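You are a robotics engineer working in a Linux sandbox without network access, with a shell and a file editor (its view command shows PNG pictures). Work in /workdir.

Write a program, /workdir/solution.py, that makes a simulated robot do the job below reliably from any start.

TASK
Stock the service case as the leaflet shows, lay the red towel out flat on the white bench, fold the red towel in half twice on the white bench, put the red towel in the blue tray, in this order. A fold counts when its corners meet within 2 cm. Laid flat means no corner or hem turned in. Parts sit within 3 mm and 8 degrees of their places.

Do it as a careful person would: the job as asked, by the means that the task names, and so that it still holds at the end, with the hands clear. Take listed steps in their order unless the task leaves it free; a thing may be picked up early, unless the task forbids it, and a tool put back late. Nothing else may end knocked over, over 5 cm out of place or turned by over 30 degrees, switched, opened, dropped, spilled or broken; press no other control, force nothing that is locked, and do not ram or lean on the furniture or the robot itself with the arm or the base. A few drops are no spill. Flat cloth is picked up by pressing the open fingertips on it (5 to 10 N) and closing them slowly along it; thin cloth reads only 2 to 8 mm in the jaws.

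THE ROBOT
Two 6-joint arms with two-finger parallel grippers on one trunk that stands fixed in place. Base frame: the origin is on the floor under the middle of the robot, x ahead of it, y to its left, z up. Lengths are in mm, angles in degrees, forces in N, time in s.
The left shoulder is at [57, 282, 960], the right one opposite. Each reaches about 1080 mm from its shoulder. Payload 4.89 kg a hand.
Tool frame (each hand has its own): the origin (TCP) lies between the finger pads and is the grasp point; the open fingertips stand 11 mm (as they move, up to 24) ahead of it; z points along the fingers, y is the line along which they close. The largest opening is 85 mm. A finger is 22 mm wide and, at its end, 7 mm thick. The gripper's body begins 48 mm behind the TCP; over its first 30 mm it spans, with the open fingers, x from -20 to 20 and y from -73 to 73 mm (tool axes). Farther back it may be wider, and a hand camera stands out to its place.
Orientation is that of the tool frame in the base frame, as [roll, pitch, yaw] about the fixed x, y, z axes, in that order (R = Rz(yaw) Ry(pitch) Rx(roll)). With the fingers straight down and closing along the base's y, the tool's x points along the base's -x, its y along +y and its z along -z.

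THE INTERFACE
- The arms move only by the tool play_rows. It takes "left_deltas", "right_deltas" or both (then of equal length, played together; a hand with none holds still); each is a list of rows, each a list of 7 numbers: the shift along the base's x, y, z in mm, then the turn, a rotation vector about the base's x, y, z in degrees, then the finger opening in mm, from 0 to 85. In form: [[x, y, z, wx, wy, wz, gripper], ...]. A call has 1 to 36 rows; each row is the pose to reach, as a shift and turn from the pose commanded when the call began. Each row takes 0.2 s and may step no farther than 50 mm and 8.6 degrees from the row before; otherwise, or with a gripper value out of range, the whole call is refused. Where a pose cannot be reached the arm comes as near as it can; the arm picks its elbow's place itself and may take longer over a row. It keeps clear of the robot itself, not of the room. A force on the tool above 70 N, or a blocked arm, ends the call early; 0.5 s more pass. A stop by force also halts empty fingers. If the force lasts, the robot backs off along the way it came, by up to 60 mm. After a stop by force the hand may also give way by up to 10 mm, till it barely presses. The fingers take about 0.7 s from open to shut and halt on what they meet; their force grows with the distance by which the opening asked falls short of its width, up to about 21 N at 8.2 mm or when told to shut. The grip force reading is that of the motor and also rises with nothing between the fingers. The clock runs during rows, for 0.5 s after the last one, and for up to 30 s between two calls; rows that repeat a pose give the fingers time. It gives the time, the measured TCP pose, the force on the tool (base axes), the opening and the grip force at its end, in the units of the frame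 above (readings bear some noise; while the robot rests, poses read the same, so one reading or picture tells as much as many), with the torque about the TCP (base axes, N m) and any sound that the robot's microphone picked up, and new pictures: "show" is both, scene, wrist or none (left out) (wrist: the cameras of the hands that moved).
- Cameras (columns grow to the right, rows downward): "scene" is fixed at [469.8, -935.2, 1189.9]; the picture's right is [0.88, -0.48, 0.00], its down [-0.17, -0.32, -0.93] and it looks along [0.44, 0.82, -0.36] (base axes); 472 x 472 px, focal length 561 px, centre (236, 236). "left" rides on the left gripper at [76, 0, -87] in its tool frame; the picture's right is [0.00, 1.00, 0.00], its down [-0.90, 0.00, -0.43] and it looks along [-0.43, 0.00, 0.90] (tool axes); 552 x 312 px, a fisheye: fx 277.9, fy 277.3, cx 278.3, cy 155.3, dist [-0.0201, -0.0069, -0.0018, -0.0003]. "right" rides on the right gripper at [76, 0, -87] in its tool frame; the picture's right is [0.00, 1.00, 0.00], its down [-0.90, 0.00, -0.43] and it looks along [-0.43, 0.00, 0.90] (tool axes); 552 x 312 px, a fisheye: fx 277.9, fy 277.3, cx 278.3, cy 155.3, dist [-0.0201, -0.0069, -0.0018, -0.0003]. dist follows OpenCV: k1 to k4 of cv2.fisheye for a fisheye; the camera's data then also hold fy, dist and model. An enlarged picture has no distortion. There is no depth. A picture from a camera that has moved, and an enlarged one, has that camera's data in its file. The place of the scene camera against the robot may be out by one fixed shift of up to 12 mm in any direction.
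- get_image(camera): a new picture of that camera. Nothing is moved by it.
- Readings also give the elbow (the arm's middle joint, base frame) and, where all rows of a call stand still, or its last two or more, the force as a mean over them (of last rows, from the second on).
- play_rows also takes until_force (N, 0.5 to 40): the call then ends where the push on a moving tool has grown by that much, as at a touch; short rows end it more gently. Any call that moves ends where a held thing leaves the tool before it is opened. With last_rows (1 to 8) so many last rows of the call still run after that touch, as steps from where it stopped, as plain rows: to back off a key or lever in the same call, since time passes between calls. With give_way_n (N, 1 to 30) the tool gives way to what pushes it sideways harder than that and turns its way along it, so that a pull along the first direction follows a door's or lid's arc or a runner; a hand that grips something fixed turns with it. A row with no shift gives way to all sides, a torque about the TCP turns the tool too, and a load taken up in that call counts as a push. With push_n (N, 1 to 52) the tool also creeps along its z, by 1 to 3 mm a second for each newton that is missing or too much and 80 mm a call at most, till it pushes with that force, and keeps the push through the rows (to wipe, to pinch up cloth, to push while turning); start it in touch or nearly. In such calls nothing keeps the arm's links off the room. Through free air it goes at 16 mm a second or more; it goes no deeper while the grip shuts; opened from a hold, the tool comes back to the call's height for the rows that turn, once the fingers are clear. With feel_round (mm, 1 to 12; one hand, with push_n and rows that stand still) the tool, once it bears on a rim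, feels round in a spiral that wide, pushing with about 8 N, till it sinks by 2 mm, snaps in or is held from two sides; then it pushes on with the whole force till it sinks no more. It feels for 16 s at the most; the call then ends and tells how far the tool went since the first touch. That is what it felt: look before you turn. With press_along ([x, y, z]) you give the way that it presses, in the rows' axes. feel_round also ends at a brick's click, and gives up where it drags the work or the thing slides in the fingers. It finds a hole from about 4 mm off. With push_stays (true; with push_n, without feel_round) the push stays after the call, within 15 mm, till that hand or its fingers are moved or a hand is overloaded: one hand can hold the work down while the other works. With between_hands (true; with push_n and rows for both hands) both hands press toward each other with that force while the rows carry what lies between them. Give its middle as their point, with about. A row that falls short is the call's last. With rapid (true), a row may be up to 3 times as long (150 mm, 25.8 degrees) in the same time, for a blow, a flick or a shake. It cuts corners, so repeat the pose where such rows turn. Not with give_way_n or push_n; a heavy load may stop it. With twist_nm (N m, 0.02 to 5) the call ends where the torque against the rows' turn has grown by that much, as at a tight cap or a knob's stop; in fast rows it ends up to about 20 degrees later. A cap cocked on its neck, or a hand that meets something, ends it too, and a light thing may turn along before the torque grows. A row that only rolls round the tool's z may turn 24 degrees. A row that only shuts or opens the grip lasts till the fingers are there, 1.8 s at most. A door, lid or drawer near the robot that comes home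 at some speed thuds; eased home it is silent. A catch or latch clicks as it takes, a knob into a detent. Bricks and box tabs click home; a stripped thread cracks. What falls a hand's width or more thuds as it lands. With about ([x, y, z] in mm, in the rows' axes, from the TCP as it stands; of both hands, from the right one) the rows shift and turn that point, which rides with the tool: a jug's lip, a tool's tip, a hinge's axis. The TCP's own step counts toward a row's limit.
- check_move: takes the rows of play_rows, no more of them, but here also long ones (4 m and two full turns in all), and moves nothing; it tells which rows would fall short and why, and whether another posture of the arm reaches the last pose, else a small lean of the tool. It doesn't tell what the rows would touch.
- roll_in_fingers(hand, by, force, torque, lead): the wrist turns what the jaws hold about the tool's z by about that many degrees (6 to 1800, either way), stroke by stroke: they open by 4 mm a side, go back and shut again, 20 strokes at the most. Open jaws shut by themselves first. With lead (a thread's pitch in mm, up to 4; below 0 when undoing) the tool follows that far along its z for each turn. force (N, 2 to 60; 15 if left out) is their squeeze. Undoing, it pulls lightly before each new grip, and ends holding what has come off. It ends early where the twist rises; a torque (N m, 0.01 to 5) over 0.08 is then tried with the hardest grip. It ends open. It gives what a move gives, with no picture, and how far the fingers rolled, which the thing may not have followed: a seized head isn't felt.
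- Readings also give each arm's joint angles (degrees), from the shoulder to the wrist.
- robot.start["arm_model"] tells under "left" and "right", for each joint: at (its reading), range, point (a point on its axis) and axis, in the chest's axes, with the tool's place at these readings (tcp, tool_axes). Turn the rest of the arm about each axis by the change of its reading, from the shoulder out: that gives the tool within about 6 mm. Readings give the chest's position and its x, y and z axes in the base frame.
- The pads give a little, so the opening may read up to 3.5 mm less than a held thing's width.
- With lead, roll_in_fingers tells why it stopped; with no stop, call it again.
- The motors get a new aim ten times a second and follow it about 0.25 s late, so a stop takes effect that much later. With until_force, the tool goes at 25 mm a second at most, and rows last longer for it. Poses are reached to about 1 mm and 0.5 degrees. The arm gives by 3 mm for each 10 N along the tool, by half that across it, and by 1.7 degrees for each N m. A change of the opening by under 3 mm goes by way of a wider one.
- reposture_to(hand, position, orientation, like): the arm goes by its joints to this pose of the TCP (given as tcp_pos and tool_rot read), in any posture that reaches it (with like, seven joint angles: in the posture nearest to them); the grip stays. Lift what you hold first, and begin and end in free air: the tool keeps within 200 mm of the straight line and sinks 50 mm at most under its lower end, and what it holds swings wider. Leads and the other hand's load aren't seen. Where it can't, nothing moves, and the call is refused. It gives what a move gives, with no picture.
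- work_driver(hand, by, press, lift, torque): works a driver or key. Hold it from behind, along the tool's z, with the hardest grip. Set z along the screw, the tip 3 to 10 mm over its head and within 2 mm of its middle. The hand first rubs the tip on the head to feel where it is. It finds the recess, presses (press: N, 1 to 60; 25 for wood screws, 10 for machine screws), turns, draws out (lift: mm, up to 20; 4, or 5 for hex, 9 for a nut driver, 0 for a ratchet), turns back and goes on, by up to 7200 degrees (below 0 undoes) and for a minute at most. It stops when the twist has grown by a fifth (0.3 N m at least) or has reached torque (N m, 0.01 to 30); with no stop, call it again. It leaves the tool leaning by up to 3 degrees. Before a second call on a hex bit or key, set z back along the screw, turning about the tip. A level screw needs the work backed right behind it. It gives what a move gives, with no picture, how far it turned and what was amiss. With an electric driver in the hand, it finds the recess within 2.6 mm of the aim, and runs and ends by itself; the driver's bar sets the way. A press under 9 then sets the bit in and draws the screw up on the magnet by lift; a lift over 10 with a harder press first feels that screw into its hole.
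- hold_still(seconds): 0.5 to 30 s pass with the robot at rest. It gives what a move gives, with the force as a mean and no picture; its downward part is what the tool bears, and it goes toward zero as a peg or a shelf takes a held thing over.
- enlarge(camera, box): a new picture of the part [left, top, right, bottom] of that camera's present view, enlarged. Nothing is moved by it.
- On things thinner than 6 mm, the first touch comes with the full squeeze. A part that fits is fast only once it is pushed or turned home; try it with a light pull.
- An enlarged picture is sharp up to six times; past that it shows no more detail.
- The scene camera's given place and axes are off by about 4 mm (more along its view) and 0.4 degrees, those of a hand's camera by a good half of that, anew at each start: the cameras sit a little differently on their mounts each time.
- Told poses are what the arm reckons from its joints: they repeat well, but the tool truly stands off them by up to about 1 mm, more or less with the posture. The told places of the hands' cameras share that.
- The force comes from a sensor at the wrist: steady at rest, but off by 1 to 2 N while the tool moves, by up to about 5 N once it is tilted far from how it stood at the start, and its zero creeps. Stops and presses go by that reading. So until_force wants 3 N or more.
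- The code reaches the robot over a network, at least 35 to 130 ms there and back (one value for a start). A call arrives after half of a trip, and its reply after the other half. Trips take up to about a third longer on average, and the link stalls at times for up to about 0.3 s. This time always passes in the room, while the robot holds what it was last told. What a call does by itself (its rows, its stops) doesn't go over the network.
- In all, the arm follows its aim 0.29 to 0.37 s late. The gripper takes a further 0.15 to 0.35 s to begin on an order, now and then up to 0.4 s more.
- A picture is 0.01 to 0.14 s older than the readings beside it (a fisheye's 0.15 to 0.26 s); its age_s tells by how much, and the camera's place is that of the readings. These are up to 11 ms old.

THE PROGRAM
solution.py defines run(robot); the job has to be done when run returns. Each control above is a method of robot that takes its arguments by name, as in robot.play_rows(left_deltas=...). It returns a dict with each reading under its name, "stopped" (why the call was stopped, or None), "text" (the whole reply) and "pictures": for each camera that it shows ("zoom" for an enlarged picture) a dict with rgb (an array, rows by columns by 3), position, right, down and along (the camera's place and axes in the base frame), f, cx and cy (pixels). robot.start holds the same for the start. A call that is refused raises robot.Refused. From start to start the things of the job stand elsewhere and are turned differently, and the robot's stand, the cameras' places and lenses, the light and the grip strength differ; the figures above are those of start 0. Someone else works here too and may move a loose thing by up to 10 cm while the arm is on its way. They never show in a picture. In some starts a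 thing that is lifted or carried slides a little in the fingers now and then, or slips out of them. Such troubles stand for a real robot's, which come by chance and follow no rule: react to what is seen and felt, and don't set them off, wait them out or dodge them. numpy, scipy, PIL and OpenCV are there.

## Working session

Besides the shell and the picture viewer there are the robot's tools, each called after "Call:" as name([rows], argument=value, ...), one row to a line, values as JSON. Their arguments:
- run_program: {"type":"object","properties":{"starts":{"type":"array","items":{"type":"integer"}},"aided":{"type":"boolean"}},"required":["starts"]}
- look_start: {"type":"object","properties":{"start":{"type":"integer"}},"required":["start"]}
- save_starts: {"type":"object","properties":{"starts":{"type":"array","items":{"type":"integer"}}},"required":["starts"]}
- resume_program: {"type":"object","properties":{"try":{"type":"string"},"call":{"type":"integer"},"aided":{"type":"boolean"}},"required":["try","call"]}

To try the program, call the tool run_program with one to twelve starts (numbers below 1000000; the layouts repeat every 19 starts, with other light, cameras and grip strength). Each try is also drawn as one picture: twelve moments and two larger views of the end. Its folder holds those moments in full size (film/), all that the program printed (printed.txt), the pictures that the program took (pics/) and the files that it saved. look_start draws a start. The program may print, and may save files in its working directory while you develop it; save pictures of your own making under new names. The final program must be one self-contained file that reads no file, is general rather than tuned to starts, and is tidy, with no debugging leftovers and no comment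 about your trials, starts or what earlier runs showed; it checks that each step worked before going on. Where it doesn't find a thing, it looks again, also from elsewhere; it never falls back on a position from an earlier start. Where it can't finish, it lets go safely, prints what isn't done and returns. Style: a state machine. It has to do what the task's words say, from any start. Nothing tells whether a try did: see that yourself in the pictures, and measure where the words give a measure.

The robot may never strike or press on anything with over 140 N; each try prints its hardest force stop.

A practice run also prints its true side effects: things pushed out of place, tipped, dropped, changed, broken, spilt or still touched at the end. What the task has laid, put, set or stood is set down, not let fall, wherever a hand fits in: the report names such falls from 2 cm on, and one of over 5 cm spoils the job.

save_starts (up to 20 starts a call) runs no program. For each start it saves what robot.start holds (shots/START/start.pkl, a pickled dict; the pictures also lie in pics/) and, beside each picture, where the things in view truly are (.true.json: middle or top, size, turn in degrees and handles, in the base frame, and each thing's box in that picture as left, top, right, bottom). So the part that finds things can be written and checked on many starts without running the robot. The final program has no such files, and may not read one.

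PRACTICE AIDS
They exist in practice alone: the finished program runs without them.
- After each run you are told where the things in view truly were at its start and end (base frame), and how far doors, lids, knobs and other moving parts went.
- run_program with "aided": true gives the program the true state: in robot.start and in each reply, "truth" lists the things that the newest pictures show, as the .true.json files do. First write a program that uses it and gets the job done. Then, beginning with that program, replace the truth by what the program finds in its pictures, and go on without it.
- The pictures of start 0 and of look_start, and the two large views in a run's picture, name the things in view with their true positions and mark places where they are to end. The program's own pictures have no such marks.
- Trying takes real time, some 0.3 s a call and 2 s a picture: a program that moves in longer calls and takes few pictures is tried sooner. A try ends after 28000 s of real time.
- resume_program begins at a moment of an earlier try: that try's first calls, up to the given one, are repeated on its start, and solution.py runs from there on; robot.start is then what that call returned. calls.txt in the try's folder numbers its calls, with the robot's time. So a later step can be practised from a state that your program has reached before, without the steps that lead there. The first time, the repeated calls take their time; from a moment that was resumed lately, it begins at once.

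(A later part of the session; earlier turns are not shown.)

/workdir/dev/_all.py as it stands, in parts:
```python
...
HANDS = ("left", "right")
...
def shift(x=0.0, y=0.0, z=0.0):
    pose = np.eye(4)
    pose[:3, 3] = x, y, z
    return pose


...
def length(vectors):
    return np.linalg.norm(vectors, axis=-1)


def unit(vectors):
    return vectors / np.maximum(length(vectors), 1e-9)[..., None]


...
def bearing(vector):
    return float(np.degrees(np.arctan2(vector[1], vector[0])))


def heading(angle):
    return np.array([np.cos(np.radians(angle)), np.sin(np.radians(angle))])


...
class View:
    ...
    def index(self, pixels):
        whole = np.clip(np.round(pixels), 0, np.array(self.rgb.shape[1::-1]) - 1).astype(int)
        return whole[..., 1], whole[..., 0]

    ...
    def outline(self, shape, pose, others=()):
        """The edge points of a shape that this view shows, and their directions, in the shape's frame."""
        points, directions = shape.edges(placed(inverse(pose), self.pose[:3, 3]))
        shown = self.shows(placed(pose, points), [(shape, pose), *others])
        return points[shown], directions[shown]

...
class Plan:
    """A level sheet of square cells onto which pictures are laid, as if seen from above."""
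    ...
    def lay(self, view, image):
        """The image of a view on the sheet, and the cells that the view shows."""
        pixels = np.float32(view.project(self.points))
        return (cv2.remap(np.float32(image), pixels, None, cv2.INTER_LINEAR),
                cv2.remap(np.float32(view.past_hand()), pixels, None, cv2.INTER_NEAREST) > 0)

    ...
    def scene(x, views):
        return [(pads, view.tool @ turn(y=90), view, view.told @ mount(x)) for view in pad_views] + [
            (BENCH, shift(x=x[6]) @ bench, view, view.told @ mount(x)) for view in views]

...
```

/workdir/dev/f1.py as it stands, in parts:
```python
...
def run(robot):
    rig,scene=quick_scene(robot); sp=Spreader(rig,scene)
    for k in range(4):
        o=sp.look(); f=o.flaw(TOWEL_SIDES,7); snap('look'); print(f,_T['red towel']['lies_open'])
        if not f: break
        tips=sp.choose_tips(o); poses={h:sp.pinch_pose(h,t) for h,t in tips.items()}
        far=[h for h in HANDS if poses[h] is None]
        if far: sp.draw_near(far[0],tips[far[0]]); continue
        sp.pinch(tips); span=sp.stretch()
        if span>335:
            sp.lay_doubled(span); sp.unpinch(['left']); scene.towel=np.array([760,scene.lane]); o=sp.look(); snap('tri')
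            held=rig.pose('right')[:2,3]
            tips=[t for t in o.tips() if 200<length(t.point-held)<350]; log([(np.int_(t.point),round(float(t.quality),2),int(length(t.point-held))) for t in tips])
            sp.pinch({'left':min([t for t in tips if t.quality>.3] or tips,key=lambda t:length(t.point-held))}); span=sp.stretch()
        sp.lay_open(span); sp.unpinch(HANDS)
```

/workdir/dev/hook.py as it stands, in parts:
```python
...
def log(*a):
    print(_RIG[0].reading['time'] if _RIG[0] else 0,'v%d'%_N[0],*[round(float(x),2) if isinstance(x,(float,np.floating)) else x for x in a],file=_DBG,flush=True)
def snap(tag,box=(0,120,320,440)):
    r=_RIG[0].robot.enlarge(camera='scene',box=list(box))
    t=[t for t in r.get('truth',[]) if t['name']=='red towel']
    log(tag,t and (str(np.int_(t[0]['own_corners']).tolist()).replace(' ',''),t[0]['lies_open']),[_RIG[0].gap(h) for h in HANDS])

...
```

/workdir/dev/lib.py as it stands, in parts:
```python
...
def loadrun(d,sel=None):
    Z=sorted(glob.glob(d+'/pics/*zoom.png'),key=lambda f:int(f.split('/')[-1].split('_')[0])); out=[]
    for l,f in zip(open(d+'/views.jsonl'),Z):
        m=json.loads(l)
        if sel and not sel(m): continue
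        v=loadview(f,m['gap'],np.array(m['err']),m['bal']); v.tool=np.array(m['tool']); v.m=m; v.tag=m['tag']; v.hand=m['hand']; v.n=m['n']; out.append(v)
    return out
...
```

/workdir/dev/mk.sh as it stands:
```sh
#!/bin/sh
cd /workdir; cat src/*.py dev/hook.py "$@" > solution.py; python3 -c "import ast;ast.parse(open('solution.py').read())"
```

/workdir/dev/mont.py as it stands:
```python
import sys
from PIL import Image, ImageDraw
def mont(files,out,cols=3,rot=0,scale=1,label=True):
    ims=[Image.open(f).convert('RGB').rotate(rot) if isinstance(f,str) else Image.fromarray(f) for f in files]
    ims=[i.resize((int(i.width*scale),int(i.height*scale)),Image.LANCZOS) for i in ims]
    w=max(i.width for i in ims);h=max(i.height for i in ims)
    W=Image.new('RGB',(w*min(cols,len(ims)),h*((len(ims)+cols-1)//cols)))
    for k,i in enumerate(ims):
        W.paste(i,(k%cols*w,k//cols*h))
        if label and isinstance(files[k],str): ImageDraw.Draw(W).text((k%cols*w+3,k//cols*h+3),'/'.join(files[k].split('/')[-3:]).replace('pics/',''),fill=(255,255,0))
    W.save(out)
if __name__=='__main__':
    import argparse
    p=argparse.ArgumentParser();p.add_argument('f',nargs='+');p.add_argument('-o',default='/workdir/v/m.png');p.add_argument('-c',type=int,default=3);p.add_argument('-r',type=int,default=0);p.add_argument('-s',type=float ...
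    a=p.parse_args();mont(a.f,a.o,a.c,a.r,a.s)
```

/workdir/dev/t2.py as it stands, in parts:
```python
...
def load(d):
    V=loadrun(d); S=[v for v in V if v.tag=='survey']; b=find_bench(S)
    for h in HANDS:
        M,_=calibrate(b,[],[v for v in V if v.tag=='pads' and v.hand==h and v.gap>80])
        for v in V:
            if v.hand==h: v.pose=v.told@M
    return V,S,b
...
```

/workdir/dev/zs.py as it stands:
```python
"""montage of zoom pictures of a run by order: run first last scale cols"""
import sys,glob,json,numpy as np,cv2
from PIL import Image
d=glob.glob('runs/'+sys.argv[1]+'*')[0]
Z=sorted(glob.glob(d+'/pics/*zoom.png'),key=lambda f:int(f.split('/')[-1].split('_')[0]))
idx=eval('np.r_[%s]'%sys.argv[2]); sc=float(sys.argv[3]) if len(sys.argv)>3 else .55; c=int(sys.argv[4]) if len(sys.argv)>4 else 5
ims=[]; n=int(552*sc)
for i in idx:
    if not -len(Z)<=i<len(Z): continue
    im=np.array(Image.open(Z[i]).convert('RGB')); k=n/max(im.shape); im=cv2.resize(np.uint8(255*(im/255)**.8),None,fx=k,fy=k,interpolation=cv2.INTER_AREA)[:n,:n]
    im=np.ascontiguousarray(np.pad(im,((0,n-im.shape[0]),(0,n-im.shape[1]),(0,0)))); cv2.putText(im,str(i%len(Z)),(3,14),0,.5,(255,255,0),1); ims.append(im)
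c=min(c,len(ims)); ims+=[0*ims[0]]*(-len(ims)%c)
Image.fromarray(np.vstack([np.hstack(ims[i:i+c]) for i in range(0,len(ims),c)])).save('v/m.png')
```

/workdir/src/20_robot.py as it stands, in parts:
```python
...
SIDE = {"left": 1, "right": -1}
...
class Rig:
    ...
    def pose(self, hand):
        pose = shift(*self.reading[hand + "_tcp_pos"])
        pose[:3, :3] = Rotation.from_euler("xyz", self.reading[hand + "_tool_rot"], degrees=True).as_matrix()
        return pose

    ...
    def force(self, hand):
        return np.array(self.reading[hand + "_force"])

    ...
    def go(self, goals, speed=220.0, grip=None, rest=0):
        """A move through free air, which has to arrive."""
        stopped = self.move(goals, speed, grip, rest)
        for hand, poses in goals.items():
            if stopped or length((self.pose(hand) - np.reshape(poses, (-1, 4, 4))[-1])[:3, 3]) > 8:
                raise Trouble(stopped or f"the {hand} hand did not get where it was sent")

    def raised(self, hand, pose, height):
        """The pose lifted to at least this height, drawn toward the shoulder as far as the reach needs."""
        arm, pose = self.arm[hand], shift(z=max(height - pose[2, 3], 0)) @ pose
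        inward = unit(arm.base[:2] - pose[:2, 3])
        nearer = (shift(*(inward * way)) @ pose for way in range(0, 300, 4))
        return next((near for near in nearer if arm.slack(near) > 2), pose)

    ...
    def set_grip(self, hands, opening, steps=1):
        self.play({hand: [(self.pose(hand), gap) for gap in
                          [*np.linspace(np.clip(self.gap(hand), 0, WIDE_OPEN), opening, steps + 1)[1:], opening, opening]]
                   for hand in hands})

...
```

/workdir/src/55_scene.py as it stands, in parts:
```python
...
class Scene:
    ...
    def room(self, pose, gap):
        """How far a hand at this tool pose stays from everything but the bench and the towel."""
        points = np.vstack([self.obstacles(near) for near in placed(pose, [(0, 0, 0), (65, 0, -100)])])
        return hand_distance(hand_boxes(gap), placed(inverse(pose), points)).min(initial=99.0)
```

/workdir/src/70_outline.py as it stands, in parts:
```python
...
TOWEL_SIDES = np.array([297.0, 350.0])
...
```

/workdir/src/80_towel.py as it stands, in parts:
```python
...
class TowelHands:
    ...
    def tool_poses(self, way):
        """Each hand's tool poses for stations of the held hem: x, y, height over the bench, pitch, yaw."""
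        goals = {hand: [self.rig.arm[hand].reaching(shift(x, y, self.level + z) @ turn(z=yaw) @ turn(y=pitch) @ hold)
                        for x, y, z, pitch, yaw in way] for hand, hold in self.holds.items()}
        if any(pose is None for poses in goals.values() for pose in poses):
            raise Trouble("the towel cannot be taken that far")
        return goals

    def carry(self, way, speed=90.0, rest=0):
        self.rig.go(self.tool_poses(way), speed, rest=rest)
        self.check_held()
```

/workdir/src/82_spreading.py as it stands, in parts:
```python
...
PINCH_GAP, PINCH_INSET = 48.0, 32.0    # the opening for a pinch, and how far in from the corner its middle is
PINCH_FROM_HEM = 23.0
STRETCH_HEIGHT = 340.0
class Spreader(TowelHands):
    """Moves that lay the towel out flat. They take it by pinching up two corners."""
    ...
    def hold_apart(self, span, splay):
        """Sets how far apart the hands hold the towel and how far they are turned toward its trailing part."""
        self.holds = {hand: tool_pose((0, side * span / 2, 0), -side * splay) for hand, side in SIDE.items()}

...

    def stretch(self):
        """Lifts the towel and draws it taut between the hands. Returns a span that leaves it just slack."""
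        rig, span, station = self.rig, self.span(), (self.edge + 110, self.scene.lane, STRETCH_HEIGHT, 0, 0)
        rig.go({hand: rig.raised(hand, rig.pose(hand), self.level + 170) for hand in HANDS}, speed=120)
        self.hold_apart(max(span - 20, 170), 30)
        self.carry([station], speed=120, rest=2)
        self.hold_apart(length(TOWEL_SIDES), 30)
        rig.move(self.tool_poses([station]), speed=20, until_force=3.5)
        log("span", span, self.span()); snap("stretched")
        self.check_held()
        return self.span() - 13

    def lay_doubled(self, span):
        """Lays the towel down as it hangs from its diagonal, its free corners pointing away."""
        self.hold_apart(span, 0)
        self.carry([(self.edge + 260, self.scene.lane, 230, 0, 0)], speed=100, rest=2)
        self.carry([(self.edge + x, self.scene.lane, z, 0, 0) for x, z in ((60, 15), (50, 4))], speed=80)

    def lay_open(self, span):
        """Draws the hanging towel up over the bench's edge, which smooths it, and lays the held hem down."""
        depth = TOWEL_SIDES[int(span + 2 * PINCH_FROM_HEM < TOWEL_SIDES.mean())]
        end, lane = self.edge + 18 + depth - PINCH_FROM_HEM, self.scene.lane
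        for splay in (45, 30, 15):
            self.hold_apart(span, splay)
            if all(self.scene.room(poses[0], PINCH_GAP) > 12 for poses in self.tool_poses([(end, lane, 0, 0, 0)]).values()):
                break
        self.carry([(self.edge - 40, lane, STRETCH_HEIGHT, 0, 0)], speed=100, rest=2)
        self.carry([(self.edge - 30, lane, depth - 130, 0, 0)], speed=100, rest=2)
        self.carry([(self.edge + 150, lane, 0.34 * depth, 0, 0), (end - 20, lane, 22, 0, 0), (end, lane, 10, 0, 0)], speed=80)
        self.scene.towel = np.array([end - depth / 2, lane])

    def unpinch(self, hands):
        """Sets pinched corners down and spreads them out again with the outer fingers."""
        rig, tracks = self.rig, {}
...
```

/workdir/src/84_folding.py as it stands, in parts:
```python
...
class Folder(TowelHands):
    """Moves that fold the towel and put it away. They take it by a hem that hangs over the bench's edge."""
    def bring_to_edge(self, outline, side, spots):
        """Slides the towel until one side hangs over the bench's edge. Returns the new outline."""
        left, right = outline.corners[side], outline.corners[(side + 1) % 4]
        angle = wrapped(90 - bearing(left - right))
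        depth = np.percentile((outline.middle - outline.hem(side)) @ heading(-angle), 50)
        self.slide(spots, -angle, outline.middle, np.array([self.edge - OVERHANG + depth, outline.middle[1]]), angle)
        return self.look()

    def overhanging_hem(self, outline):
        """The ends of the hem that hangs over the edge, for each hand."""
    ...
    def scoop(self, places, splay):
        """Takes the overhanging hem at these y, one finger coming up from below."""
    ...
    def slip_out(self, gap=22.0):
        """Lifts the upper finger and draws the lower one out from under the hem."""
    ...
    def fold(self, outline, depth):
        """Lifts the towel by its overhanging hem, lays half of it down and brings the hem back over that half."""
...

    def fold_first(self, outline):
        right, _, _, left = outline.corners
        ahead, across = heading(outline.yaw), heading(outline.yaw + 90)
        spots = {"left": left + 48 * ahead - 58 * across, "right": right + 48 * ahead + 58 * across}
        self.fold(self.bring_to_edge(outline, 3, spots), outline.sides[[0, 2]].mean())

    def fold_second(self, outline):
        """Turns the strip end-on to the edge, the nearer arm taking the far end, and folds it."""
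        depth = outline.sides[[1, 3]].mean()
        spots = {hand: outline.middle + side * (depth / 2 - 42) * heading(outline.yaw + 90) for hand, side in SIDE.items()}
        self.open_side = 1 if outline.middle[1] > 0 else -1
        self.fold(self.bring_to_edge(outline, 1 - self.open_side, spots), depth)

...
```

View /workdir/v/m.png

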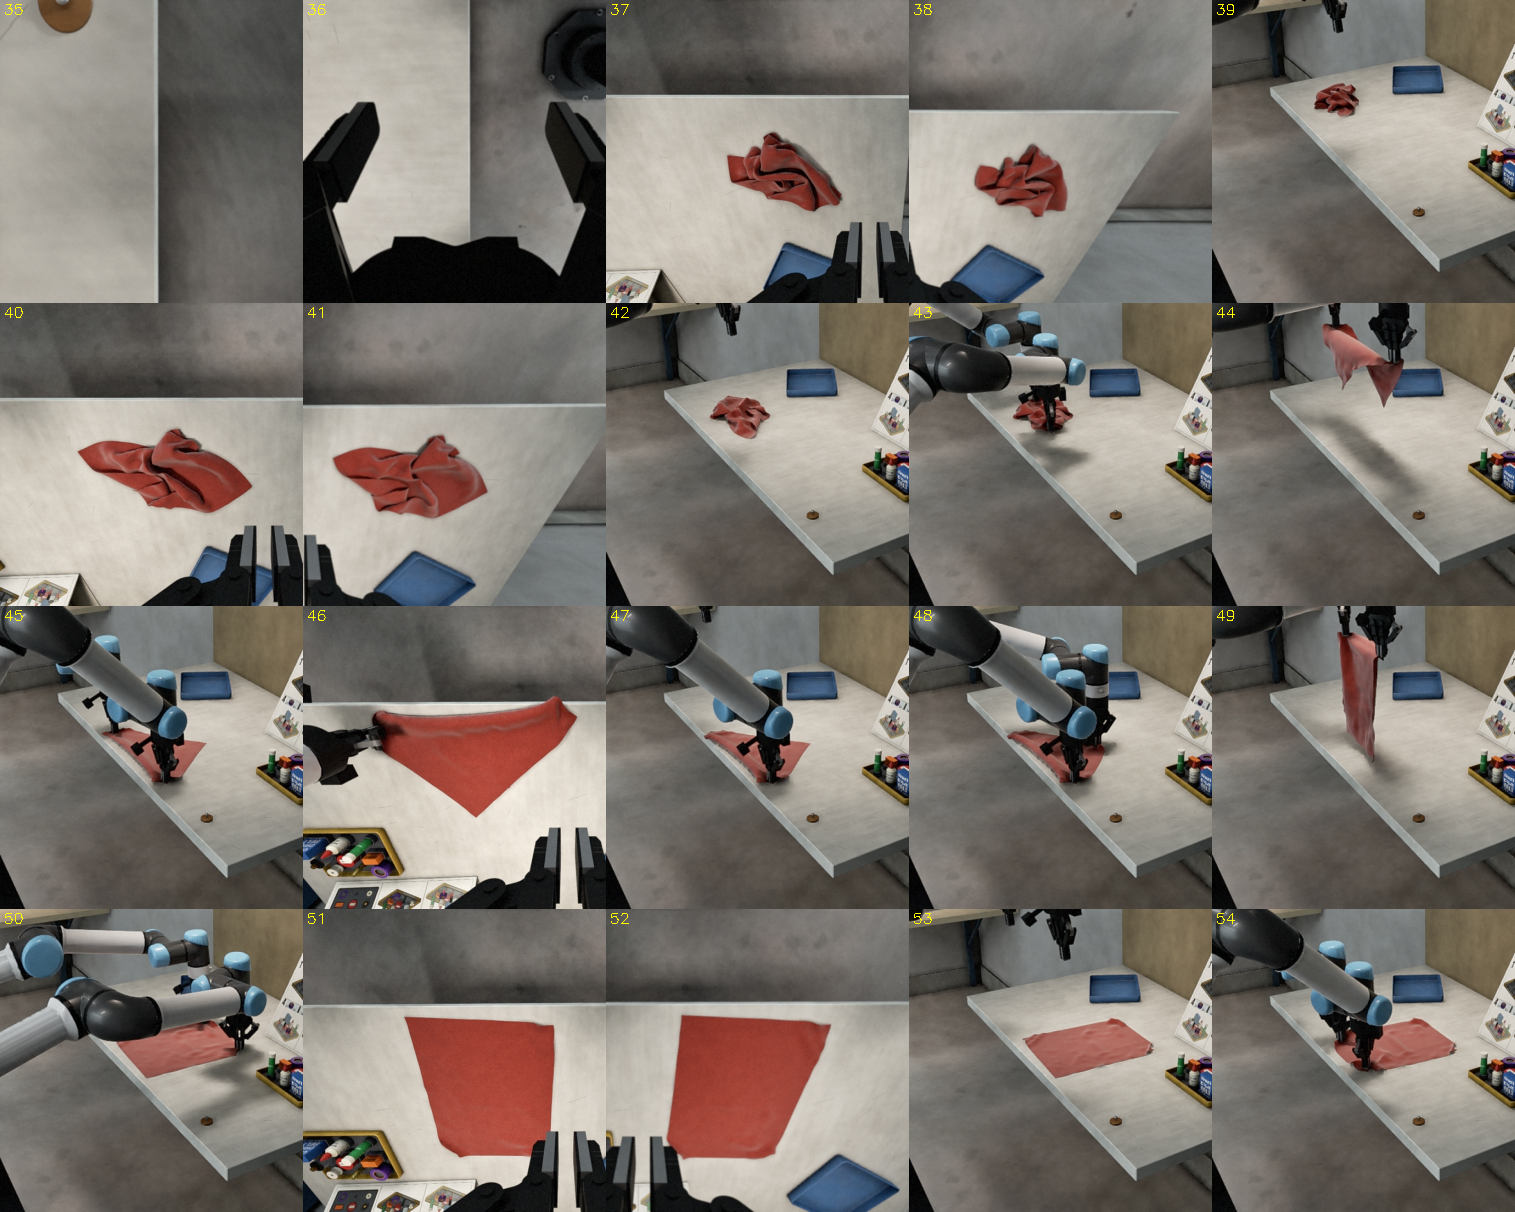

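```bash
cd /workdir && python3 - <<'E'
p='src/82_spreading.py'; s=open(p).read()
a=s.index('    def stretch'); b=s.index('    def lay_doubled'); c=s.index('    def lay_open')
s=s[:a]+'''    def stretch(self):
        """Lifts the towel and moves the hands apart until it begins to pull. Returns their span."""
        def pull_at(span):
            self.hold_apart(span, 30)
            self.carry([(self.edge + 110, self.scene.lane, STRETCH_HEIGHT, 0, 0)], speed=120, rest=2)
            return (rig.force("right") - rig.force("left"))[1] / 2

        rig, span = self.rig, max(self.span() - 25, 165)
        rig.go({hand: rig.raised(hand, rig.pose(hand), self.level + 170) for hand in HANDS}, speed=120)
        slack_pull = pull_at(span)
        while span < length(TOWEL_SIDES) - 100:
            span += 10
            pull = pull_at(span) - slack_pull
            log("pull", span, pull)
            if pull > 1.0:
                break
        snap("stretched")
        return span - 5

'''+s[b:c]+'''    def lay_open(self, span):
        """Draws the hanging towel up over the bench's edge, which smooths it, and lays the held hem down."""
        depth = TOWEL_SIDES[int(span + 2 * PINCH_FROM_HEM < TOWEL_SIDES.mean())]
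        end, lane = self.edge + 15 + depth - PINCH_FROM_HEM, self.scene.lane
        for splay in (45, 30, 15):
            self.hold_apart(span, splay)
            if all(self.scene.room(poses[0], PINCH_GAP) > 12 for poses in self.tool_poses([(end, lane, 0, 0, 0)]).values()):
                break
        self.carry([(self.edge - 40, lane, STRETCH_HEIGHT, 0, 0)], speed=100, rest=2)
        self.carry([(self.edge - 30, lane, depth - 130, 0, 0)], speed=100, rest=2)
        self.carry([(self.edge + 150, lane, 0.34 * depth, 0, 0), (end - 20, lane, 22, 0, 0), (end, lane, 12, 0, 0)], speed=80)
        self.scene.towel = np.array([end - depth / 2, lane])


'''
s=s.replace("PINCH_FROM_HEM = 23.0","PINCH_FROM_HEM = 36.0")
open(p,'w').write(s)
p='src/80_towel.py'; s=open(p).read()
s=s.rstrip('\n')+'''

    def let_go(self, hands):
        self.rig.set_grip(hands, 30.0, steps=2)
        self.rig.go({hand: shift(z=50) @ self.rig.pose(hand) for hand in hands}, speed=80)
        self.holds = {hand: hold for hand, hold in self.holds.items() if hand not in hands}


'''
open(p,'w').write(s)
p='src/84_folding.py'; s=open(p).read()
a=s.index('    def fold_first'); b=s.index('    def fold_second')
s=s[:a]+'''    def near_hem_to_edge(self, outline):
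        right, _, _, left = outline.corners
        across = unit(left - right)
        ahead = heading(bearing(across) - 90)
        return self.bring_to_edge(outline, 3, {"left": left + 48 * ahead - 58 * across, "right": right + 48 * ahead + 58 * across})

    def lay_afresh(self, outline):
        """Lifts the towel by its near hem, so that the far corners fall open, and lays it down toward the robot."""
        depth = TOWEL_SIDES[int(outline.sides[3] < TOWEL_SIDES.mean())]
        ends = self.overhanging_hem(self.near_hem_to_edge(outline))
        y = self.scoop({hand: end[1] - SIDE[hand] * 17 for hand, end in ends.items()}, 15)
        far, lane = self.edge + 12 + depth, self.scene.lane
        self.carry([(self.edge + 12, y, 50, 35, 0), (self.edge + 100, y, 0.55 * depth, 70, 0),
                    (self.edge + 160, y, depth + 12, 70, 0), (far + 25, lane, depth - 5, 40, 0)], rest=5)
        snap("hang")
        self.carry([(far - 40, lane, depth - 45, 45, 0), (far - depth / 2 - 10, lane, depth / 2 - 20, 55, 0),
                    (self.edge + 50, lane, 25, 48, 0), (self.edge + 28, lane, 9, 48, 0)], speed=70, rest=1)
        snap("laid")
        self.slip_out()
        self.scene.towel = np.array([far - depth / 2, lane])

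    def fold_first(self, outline):
        self.fold(self.near_hem_to_edge(outline), outline.sides[[0, 2]].mean())

'''+s[b:]
open(p,'w').write(s)
p='dev/f1.py'; s=open(p).read()
s=s.replace('unpinch','let_go').replace('+235','+205').replace("        tips=sp.choose_tips","""        if o.area>85000: fo.lay_afresh(o); continue
        tips=sp.choose_tips""").replace("sp=Spreader(rig,scene)","sp=Spreader(rig,scene); fo=Folder(rig,scene)")
open(p,'w').write(s)
E
dev/mk.sh dev/resume.py dev/f1.py
```

```text
(no output)
```

Call:
resume_program(try="031_start44", call=265, aided=true)

```text
start 44: the program ran to its end; ended at 654 s after 149 calls; force stops 0; side effects: none; picture: runs/033_start44/film.png
truly, at the start (base frame, mm): service case middle [967.0, -349.0, 756.0], turned 90.0 degrees; belt carton middle [715.0, -457.0, 775.0], turned -79.0 degrees; rod oil bottle middle [829.0, -471.0, 778.0], turned -118.0 degrees; swab tube middle [885.0, -149.0, 781.0], turned -75.0 degrees; spare feed motor middle [662.0, -487.0, 769.0], turned -104.0 degrees; grease pot middle [818.0, -370.0, 758.0], turned -28.0 degrees; fuse carton middle [904.0, -62.0, 760.0], turned 157.0 degrees; flanged idler middle [730.0, -62.0, 749.0], turned -160.0 degrees; idler spring middle [704.0, -318.0, 761.0], turned -51.0 degrees; small tape roll middle [648.0, -237.0, 749.0], turned -89.0 degrees; red towel middle [757.0, 378.0, 760.0], its own corners [[733.0, 397.0, 741.0], [716.0, 263.0, 745.0], [772.0, 313.0, 771.0], [815.0, 507.0, 741.0]], 25% lying open; white bench top [945.0, 50.0, 740.0], turned -90.0 degrees; blue tray top [1097.0, 399.0, 744.0], turned -119.0 degrees; spring stand middle [655.0, -375.0, 749.0], turned 0.0 degrees
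truly, at the end (base frame, mm): service case middle [967.0, -349.0, 756.0], turned 90.0 degrees; belt carton middle [920.0, -413.0, 780.0], turned -90.0 degrees; rod oil bottle middle [920.0, -349.0, 783.0], turned -69.0 degrees; swab tube middle [920.0, -286.0, 786.0], turned -81.0 degrees; spare feed motor middle [967.0, -414.0, 774.0], turned -94.0 degrees; grease pot middle [967.0, -349.0, 763.0], turned -90.0 degrees; fuse carton middle [967.0, -285.0, 765.0], turned 91.0 degrees; flanged idler middle [1015.0, -413.0, 766.0], turned 168.0 degrees; idler spring middle [1014.0, -349.0, 766.0], turned -42.0 degrees; small tape roll middle [1014.0, -285.0, 766.0], turned -84.0 degrees; red towel middle [787.0, 31.0, 741.0], its own corners [[610.0, -117.0, 746.0], [957.0, -112.0, 741.0], [961.0, 176.0, 741.0], [612.0, 175.0, 741.0]], 98% lying open; white bench top [945.0, 50.0, 740.0], turned -90.0 degrees; blue tray top [1097.0, 399.0, 744.0], turned -119.0 degrees; spring stand middle [655.0, -375.0, 749.0], turned 0.0 degrees
it has not the size and shape that it should have 0.25
it has not the size and shape that it should have 0.45
a corner is turned in 0.96
a corner is turned in 0.98
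```

```bash
cd /workdir; grep pull runs/033_start44/log.txt | awk '{printf "%d:%s ",$4,$5}'; echo; grep -v "pull\|tips" runs/033_start44/log.txt | cut -c1-200 | tail -n +7; python3 dev/zs.py 033 -15:0
```

```text
250:-0.05 260:0.3 270:-0.0 280:0.1 290:-0.15 300:0.15 310:0.05 320:0.5 330:0.25 340:0.75 350:0.9 360:1.95 198:0.1 208:0.15 218:0.3 228:2.65 
478.2 v40 pinched ('[[705,369,741],[714,139,741],[795,189,748],[777,428,741]]', 0.39) [3.2, 3.2]
499.9 v40 stretched ('[[652,70,920],[724,-163,1073],[778,-30,902],[709,222,1067]]', 0.37) [3.2, 3.2]
514.1 v41 tri ('[[780,73,741],[655,-167,741],[870,-14,741],[641,231,741]]', 0.58) [8.9, 2.7]
514.1 v41 [(array([866, -13]), 0.87, 255), (array([605, 189]), 0.21, 340)]
525.6 v41 pinched ('[[780,72,741],[655,-167,741],[812,-8,742],[640,231,741]]', 0.55) [2.4, 2.7]
536.1 v41 stretched ('[[684,-125,794],[724,-97,1073],[710,145,1076],[697,154,781]]', 0.16) [2.4, 3.2]
555.1 v43 outline 100.34 [332.1 284.  326.9 282.3] [2.4 8.6 4.3 3.5] [2.6 0.  2.8 0. ] 16.58 [ 622.7 -122.2  954.3 -104.8  946.9  179.1  620.6  160.1]
555.1 v43 look ('[[621,-125,744],[956,-106,741],[928,153,741],[618,163,741]]', 0.96) [7.3, 8.1]
589.9 v45 hang ('[[974,-115,1092],[991,-109,754],[985,175,752],[974,173,1093]]', 0.13) [1.9, 1.9]
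599.0 v45 laid ('[[617,-116,762],[957,-110,741],[960,177,741],[617,173,761]]', 0.97) [1.9, 1.9]
607.4 v47 outline 102.51 [341.5 284.9 345.4 285.5] [2.5 8.8 4.6 2.7] [1. 0. 0. 0.] 10.89 [ 613.  -114.5  954.4 -108.7  958.9  176.2  613.6  171.1]
607.4 v47 look ('[[611,-117,746],[957,-110,741],[960,177,741],[612,174,741]]', 0.98) [7.6, 7.6]
641.9 v49 hang ('[[974,-116,1092],[998,-111,753],[989,174,750],[975,174,1092]]', 0.13) [1.9, 1.9]
650.9 v49 laid ('[[617,-116,761],[957,-112,741],[961,176,741],[617,175,761]]', 0.97) [1.9, 1.9]
```

View /workdir/v/m.png

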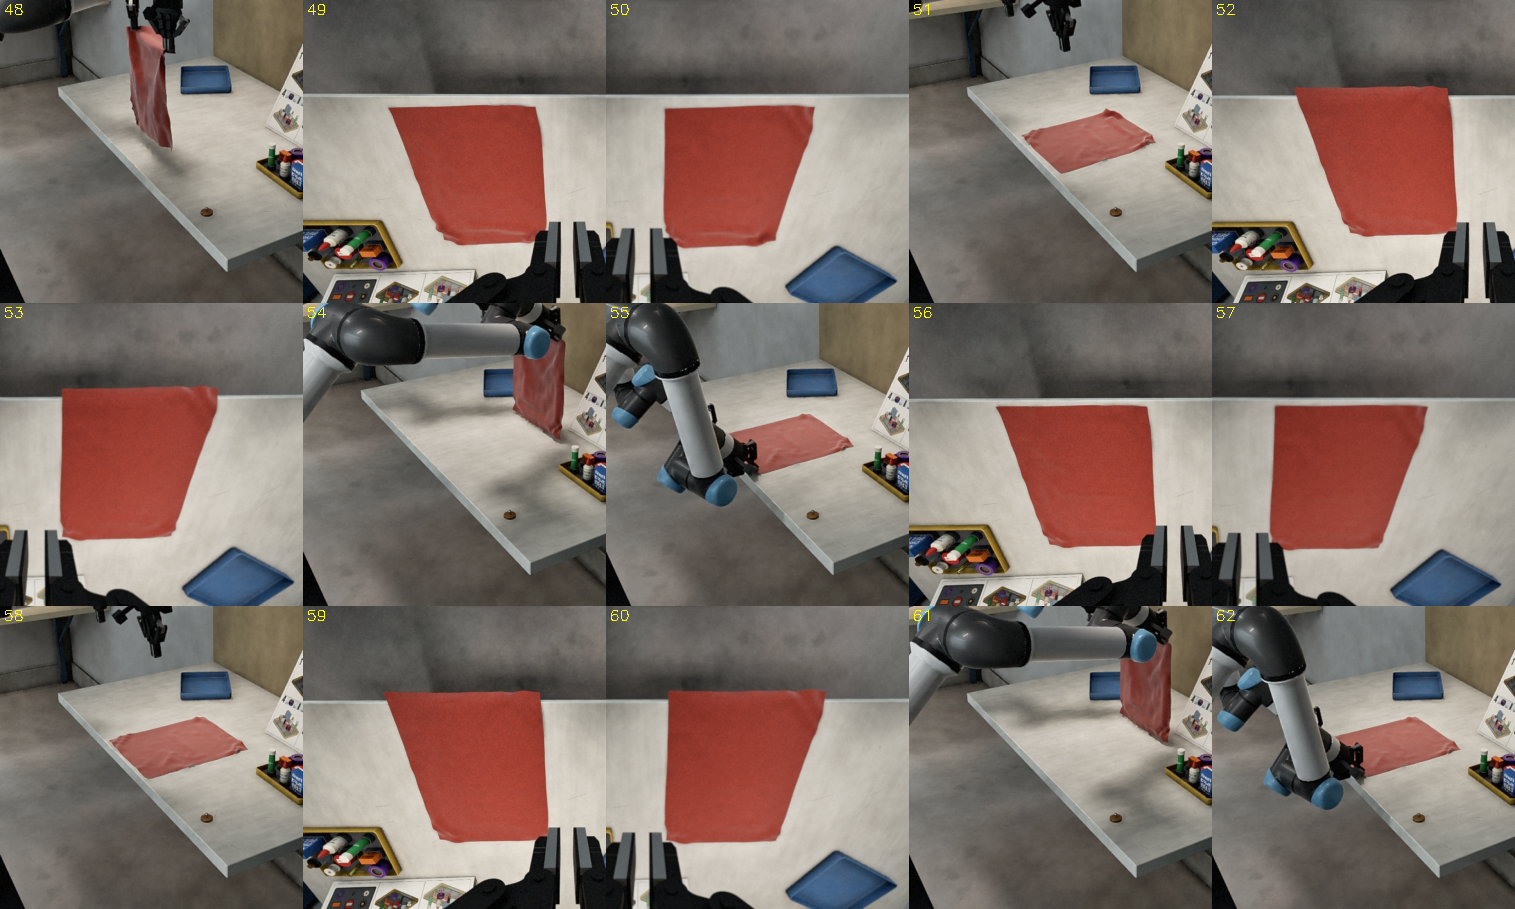

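```bash
cd /workdir && cat > dev/t11.py <<'E'
from lib import *
d=glob.glob('runs/'+sys.argv[1]+'*')[0]; ns=eval(sys.argv[2]); c=eval(sys.argv[3]); half=np.array(eval(sys.argv[4])); cell=float(sys.argv[5]); ims=[]
for v in loadrun(d,lambda m:m['n'] in ns):
    P=Plan(c,half,742,cell); im,sh=P.lay(v,v.rgb); im=np.uint8(255*np.clip(im/255,0,1)**.7).copy(); cv2.putText(im,str(v.n),(5,15),0,.5,(0,0,255)); ims.append(im)
mont(ims,'v/m.png',int(sys.argv[6]) if len(sys.argv)>6 else len(ims))
E
python3 - <<'E'
p='dev/lib.py'; s=open(p).read()
s=s.replace("""; out=[]
    for l,f""","""; out=[]
    Z=[f for f in Z if json.load(open(f[:-3]+'json'))['position'][1]>-850]; Z=Z[len(Z)-len(open(d+'/views.jsonl').readlines()):]
    for l,f""")
open(p,'w').write(s)
E
python3 dev/t11.py 033 "(42,45,46)" "(790,30)" "(200,170)" 0.8
```

```text
(no output)
```

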